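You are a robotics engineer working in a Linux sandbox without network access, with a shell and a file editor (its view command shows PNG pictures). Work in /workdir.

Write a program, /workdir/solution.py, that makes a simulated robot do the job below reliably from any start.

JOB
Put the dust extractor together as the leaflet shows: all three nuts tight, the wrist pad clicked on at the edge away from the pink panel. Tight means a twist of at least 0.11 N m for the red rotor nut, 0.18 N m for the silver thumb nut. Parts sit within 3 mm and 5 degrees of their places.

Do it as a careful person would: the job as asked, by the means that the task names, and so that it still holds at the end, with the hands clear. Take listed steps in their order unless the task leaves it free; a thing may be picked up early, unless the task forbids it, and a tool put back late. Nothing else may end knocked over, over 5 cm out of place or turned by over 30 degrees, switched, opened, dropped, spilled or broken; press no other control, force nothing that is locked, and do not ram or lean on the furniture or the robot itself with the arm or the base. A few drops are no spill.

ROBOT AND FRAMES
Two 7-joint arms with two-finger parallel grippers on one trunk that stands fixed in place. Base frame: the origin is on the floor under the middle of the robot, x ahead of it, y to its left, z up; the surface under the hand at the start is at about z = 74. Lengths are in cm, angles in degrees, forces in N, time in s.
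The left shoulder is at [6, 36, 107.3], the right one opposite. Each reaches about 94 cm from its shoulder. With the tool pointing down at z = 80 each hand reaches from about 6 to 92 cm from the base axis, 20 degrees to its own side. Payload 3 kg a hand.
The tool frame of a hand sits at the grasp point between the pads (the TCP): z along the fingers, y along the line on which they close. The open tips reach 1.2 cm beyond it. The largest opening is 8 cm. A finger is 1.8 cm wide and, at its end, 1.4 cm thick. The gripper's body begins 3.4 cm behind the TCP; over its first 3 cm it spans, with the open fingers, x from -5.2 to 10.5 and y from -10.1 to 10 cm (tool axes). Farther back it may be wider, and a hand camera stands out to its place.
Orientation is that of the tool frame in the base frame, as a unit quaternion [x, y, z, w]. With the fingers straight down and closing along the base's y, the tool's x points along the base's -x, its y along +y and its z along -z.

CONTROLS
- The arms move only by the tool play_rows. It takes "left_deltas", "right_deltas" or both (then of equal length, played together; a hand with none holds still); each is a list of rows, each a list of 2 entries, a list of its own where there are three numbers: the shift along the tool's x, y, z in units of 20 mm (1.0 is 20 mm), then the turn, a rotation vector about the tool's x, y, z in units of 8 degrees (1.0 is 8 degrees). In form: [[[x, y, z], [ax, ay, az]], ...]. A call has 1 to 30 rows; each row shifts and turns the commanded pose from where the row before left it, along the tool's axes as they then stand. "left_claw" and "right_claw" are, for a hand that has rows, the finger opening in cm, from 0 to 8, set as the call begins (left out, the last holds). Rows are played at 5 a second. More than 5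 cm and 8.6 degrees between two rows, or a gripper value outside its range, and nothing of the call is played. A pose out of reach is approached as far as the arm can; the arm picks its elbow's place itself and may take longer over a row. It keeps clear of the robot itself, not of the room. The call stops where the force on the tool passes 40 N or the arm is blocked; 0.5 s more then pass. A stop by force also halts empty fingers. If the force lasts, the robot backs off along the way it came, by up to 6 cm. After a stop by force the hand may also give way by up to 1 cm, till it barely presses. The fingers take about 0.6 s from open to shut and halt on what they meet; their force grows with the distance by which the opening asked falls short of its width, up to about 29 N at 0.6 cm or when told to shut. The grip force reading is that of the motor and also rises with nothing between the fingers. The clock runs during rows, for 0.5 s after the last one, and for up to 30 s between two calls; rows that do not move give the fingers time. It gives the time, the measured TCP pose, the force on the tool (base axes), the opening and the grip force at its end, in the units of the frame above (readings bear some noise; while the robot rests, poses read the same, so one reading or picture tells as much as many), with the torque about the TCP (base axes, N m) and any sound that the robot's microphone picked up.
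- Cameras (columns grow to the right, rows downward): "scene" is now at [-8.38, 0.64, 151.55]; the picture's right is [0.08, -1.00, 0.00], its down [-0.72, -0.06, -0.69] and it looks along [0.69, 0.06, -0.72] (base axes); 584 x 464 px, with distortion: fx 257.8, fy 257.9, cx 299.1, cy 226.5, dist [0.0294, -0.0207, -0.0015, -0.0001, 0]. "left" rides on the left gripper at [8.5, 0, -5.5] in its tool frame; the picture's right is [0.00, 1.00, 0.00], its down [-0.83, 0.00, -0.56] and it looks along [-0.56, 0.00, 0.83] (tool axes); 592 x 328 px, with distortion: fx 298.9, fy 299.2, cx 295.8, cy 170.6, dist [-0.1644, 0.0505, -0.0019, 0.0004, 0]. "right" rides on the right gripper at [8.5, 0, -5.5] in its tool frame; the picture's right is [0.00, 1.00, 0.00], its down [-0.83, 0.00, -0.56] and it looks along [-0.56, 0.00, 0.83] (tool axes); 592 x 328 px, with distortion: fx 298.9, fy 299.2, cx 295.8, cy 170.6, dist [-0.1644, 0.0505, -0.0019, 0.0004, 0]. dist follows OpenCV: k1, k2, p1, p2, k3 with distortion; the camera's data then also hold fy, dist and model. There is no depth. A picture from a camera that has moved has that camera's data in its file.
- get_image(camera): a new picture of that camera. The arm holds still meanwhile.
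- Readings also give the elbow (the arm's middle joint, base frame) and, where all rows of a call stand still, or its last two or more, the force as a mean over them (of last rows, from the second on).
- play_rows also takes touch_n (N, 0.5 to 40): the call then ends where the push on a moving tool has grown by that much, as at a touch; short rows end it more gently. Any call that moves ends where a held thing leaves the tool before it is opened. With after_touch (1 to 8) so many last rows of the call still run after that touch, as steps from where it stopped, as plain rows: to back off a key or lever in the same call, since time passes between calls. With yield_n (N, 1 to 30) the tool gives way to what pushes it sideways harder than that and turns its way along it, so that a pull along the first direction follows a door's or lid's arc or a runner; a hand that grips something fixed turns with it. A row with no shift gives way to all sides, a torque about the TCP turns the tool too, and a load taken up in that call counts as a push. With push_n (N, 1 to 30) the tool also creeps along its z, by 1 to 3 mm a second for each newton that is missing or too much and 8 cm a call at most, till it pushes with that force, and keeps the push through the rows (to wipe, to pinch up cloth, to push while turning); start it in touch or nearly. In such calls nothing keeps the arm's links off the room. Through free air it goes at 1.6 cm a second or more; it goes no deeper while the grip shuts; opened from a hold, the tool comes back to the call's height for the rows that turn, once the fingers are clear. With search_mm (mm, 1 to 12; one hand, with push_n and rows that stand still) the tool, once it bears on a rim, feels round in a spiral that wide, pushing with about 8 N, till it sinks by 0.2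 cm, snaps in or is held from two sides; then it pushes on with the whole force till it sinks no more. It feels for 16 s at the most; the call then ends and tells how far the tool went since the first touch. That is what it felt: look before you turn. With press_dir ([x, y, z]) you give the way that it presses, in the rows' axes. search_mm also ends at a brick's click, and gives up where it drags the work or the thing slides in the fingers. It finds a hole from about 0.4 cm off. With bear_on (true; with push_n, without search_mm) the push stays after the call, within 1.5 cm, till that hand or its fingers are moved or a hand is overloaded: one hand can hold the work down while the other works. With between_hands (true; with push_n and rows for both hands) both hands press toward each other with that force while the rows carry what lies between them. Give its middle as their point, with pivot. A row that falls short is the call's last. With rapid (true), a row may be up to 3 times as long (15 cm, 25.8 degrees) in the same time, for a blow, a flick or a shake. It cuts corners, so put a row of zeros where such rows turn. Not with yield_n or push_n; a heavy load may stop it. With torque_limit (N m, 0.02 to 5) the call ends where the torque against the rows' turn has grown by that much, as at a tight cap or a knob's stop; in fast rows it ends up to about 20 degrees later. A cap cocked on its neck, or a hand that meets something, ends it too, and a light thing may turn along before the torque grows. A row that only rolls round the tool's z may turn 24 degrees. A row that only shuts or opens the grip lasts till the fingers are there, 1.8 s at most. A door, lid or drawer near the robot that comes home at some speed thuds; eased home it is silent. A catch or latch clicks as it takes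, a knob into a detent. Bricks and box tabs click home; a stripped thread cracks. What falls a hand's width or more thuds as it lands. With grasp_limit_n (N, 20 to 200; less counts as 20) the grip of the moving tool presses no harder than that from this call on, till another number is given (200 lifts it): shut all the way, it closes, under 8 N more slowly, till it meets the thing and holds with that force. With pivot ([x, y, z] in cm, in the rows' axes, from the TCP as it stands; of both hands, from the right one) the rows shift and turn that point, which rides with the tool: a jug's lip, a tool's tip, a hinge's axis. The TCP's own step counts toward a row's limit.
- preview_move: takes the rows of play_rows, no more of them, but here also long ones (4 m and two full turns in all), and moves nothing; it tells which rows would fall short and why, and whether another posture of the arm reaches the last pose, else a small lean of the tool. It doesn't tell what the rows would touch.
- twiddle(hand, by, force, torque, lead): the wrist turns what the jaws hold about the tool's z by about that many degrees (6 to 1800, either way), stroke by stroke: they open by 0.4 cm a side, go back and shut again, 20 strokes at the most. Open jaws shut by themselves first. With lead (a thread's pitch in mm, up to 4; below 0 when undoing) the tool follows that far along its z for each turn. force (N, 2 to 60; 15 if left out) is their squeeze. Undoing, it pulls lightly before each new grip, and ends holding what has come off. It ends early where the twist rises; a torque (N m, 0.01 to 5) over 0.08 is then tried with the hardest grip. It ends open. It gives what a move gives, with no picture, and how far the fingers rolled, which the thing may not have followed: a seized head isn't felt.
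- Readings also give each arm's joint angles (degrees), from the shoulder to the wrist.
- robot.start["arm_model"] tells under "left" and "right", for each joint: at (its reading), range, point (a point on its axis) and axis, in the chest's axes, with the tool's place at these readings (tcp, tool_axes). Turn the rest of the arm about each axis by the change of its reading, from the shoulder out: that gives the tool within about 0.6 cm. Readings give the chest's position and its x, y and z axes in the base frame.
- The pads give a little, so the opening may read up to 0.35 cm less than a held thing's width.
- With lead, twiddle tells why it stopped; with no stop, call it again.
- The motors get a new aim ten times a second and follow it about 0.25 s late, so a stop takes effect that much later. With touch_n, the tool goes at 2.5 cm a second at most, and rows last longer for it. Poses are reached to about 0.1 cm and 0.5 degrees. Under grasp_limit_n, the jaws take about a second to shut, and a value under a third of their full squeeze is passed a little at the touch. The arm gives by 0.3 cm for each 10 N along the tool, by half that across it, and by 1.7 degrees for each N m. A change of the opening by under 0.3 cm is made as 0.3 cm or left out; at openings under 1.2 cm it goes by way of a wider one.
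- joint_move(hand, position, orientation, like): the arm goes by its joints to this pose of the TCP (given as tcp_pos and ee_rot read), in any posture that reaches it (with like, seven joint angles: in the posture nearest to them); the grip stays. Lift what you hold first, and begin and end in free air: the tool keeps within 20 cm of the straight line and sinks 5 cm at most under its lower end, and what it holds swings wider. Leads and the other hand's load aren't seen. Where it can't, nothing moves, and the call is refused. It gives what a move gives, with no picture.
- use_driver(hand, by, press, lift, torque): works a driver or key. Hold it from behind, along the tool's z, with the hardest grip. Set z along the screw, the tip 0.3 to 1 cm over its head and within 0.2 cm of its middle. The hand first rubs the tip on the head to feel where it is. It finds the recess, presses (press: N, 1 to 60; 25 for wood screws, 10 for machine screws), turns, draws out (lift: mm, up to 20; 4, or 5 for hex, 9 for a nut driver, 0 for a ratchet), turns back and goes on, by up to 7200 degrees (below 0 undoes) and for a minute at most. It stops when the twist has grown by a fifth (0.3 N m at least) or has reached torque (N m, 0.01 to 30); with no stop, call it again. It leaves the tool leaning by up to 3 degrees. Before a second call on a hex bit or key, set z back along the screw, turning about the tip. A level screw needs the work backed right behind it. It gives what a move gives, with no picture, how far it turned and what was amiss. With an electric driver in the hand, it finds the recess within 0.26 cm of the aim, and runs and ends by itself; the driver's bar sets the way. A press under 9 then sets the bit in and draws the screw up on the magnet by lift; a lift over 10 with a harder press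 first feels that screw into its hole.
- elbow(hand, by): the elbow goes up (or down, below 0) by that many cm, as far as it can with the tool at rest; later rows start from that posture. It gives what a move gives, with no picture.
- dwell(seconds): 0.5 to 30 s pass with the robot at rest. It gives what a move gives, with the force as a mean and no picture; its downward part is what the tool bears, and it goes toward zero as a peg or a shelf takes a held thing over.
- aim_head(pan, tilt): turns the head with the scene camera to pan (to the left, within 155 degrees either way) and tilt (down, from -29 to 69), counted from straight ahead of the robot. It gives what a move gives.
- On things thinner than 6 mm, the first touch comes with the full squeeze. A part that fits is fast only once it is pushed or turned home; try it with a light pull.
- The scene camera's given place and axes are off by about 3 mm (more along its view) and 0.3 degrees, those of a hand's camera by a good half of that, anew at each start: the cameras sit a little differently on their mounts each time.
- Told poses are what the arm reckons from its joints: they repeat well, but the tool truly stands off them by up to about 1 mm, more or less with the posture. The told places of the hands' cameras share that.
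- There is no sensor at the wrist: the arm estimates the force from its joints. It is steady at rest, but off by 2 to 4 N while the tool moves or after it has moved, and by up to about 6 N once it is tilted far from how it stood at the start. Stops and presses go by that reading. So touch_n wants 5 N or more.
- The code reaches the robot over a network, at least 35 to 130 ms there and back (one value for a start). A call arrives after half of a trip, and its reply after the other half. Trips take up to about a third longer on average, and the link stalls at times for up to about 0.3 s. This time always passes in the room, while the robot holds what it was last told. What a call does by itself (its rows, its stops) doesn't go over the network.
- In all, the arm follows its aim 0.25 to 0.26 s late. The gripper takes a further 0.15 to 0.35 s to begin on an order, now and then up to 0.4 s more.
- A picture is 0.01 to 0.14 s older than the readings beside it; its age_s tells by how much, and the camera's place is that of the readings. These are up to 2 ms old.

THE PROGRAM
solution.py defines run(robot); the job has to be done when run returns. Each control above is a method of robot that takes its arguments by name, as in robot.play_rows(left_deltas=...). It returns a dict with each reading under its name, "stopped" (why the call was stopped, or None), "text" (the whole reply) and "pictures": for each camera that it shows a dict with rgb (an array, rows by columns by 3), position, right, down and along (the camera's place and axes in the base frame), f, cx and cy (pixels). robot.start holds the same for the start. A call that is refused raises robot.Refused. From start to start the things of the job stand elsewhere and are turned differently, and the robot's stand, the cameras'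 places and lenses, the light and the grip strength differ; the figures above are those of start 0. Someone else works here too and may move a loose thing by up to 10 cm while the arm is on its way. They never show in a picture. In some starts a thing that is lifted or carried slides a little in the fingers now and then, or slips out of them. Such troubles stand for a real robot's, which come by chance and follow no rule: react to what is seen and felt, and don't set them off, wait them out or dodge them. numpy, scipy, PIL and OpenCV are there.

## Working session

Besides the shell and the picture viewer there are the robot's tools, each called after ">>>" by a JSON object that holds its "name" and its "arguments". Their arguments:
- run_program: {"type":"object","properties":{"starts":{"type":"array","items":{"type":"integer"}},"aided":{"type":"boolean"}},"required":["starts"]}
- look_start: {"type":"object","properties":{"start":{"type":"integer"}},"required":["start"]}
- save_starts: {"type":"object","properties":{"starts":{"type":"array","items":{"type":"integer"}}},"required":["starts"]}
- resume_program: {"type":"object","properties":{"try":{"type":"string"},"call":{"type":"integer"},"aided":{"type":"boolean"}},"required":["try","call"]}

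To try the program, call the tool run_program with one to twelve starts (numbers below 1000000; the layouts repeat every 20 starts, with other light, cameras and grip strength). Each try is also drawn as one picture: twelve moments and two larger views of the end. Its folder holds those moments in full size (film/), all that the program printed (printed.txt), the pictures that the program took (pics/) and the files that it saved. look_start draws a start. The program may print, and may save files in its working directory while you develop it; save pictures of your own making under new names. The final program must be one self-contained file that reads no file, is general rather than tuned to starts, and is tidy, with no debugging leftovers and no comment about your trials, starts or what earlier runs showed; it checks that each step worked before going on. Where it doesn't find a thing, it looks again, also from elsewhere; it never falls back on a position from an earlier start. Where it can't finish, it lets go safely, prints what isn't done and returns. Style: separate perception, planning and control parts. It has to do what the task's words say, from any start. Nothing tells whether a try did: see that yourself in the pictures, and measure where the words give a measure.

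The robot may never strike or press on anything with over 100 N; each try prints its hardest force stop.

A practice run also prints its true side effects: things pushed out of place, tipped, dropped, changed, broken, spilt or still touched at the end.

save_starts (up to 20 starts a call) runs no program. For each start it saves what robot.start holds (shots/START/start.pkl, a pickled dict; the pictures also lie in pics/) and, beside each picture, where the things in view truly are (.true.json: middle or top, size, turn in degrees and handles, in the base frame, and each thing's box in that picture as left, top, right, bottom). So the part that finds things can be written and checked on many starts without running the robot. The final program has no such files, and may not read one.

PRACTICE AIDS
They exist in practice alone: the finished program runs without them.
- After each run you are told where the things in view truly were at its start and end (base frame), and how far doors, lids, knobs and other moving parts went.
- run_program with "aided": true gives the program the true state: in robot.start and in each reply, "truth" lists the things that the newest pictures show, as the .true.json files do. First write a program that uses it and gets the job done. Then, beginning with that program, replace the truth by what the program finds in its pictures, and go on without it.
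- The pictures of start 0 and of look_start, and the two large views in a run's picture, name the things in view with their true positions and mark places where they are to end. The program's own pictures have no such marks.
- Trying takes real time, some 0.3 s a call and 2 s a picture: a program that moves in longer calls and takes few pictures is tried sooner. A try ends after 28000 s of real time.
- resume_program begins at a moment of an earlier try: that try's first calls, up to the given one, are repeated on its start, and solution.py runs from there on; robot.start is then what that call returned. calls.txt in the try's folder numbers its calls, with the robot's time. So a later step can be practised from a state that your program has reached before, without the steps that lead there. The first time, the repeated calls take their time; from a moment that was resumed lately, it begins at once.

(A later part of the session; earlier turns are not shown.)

View /workdir/runs/055_start911/film.png

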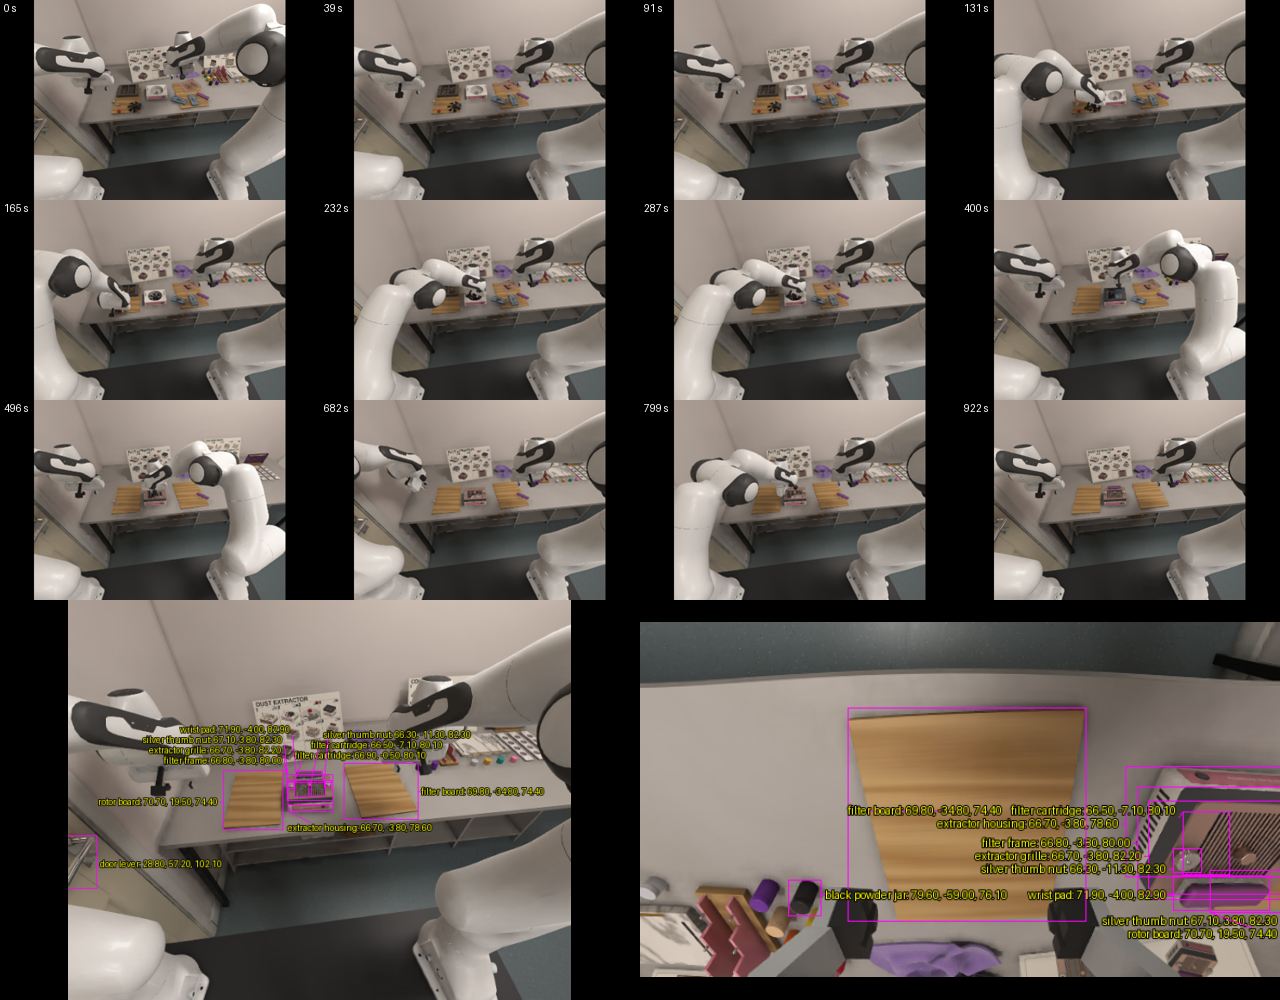

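```bash
cd /workdir && cmp solution.py old/final_055.py && echo identical && python3 -m py_compile solution.py && echo compiles && wc -l solution.py && grep -nE "open\(|truth|pickle|np\.load|imread|imwrite|\.save\(" solution.py | head
```

```text
identical
compiles
1945 solution.py
```

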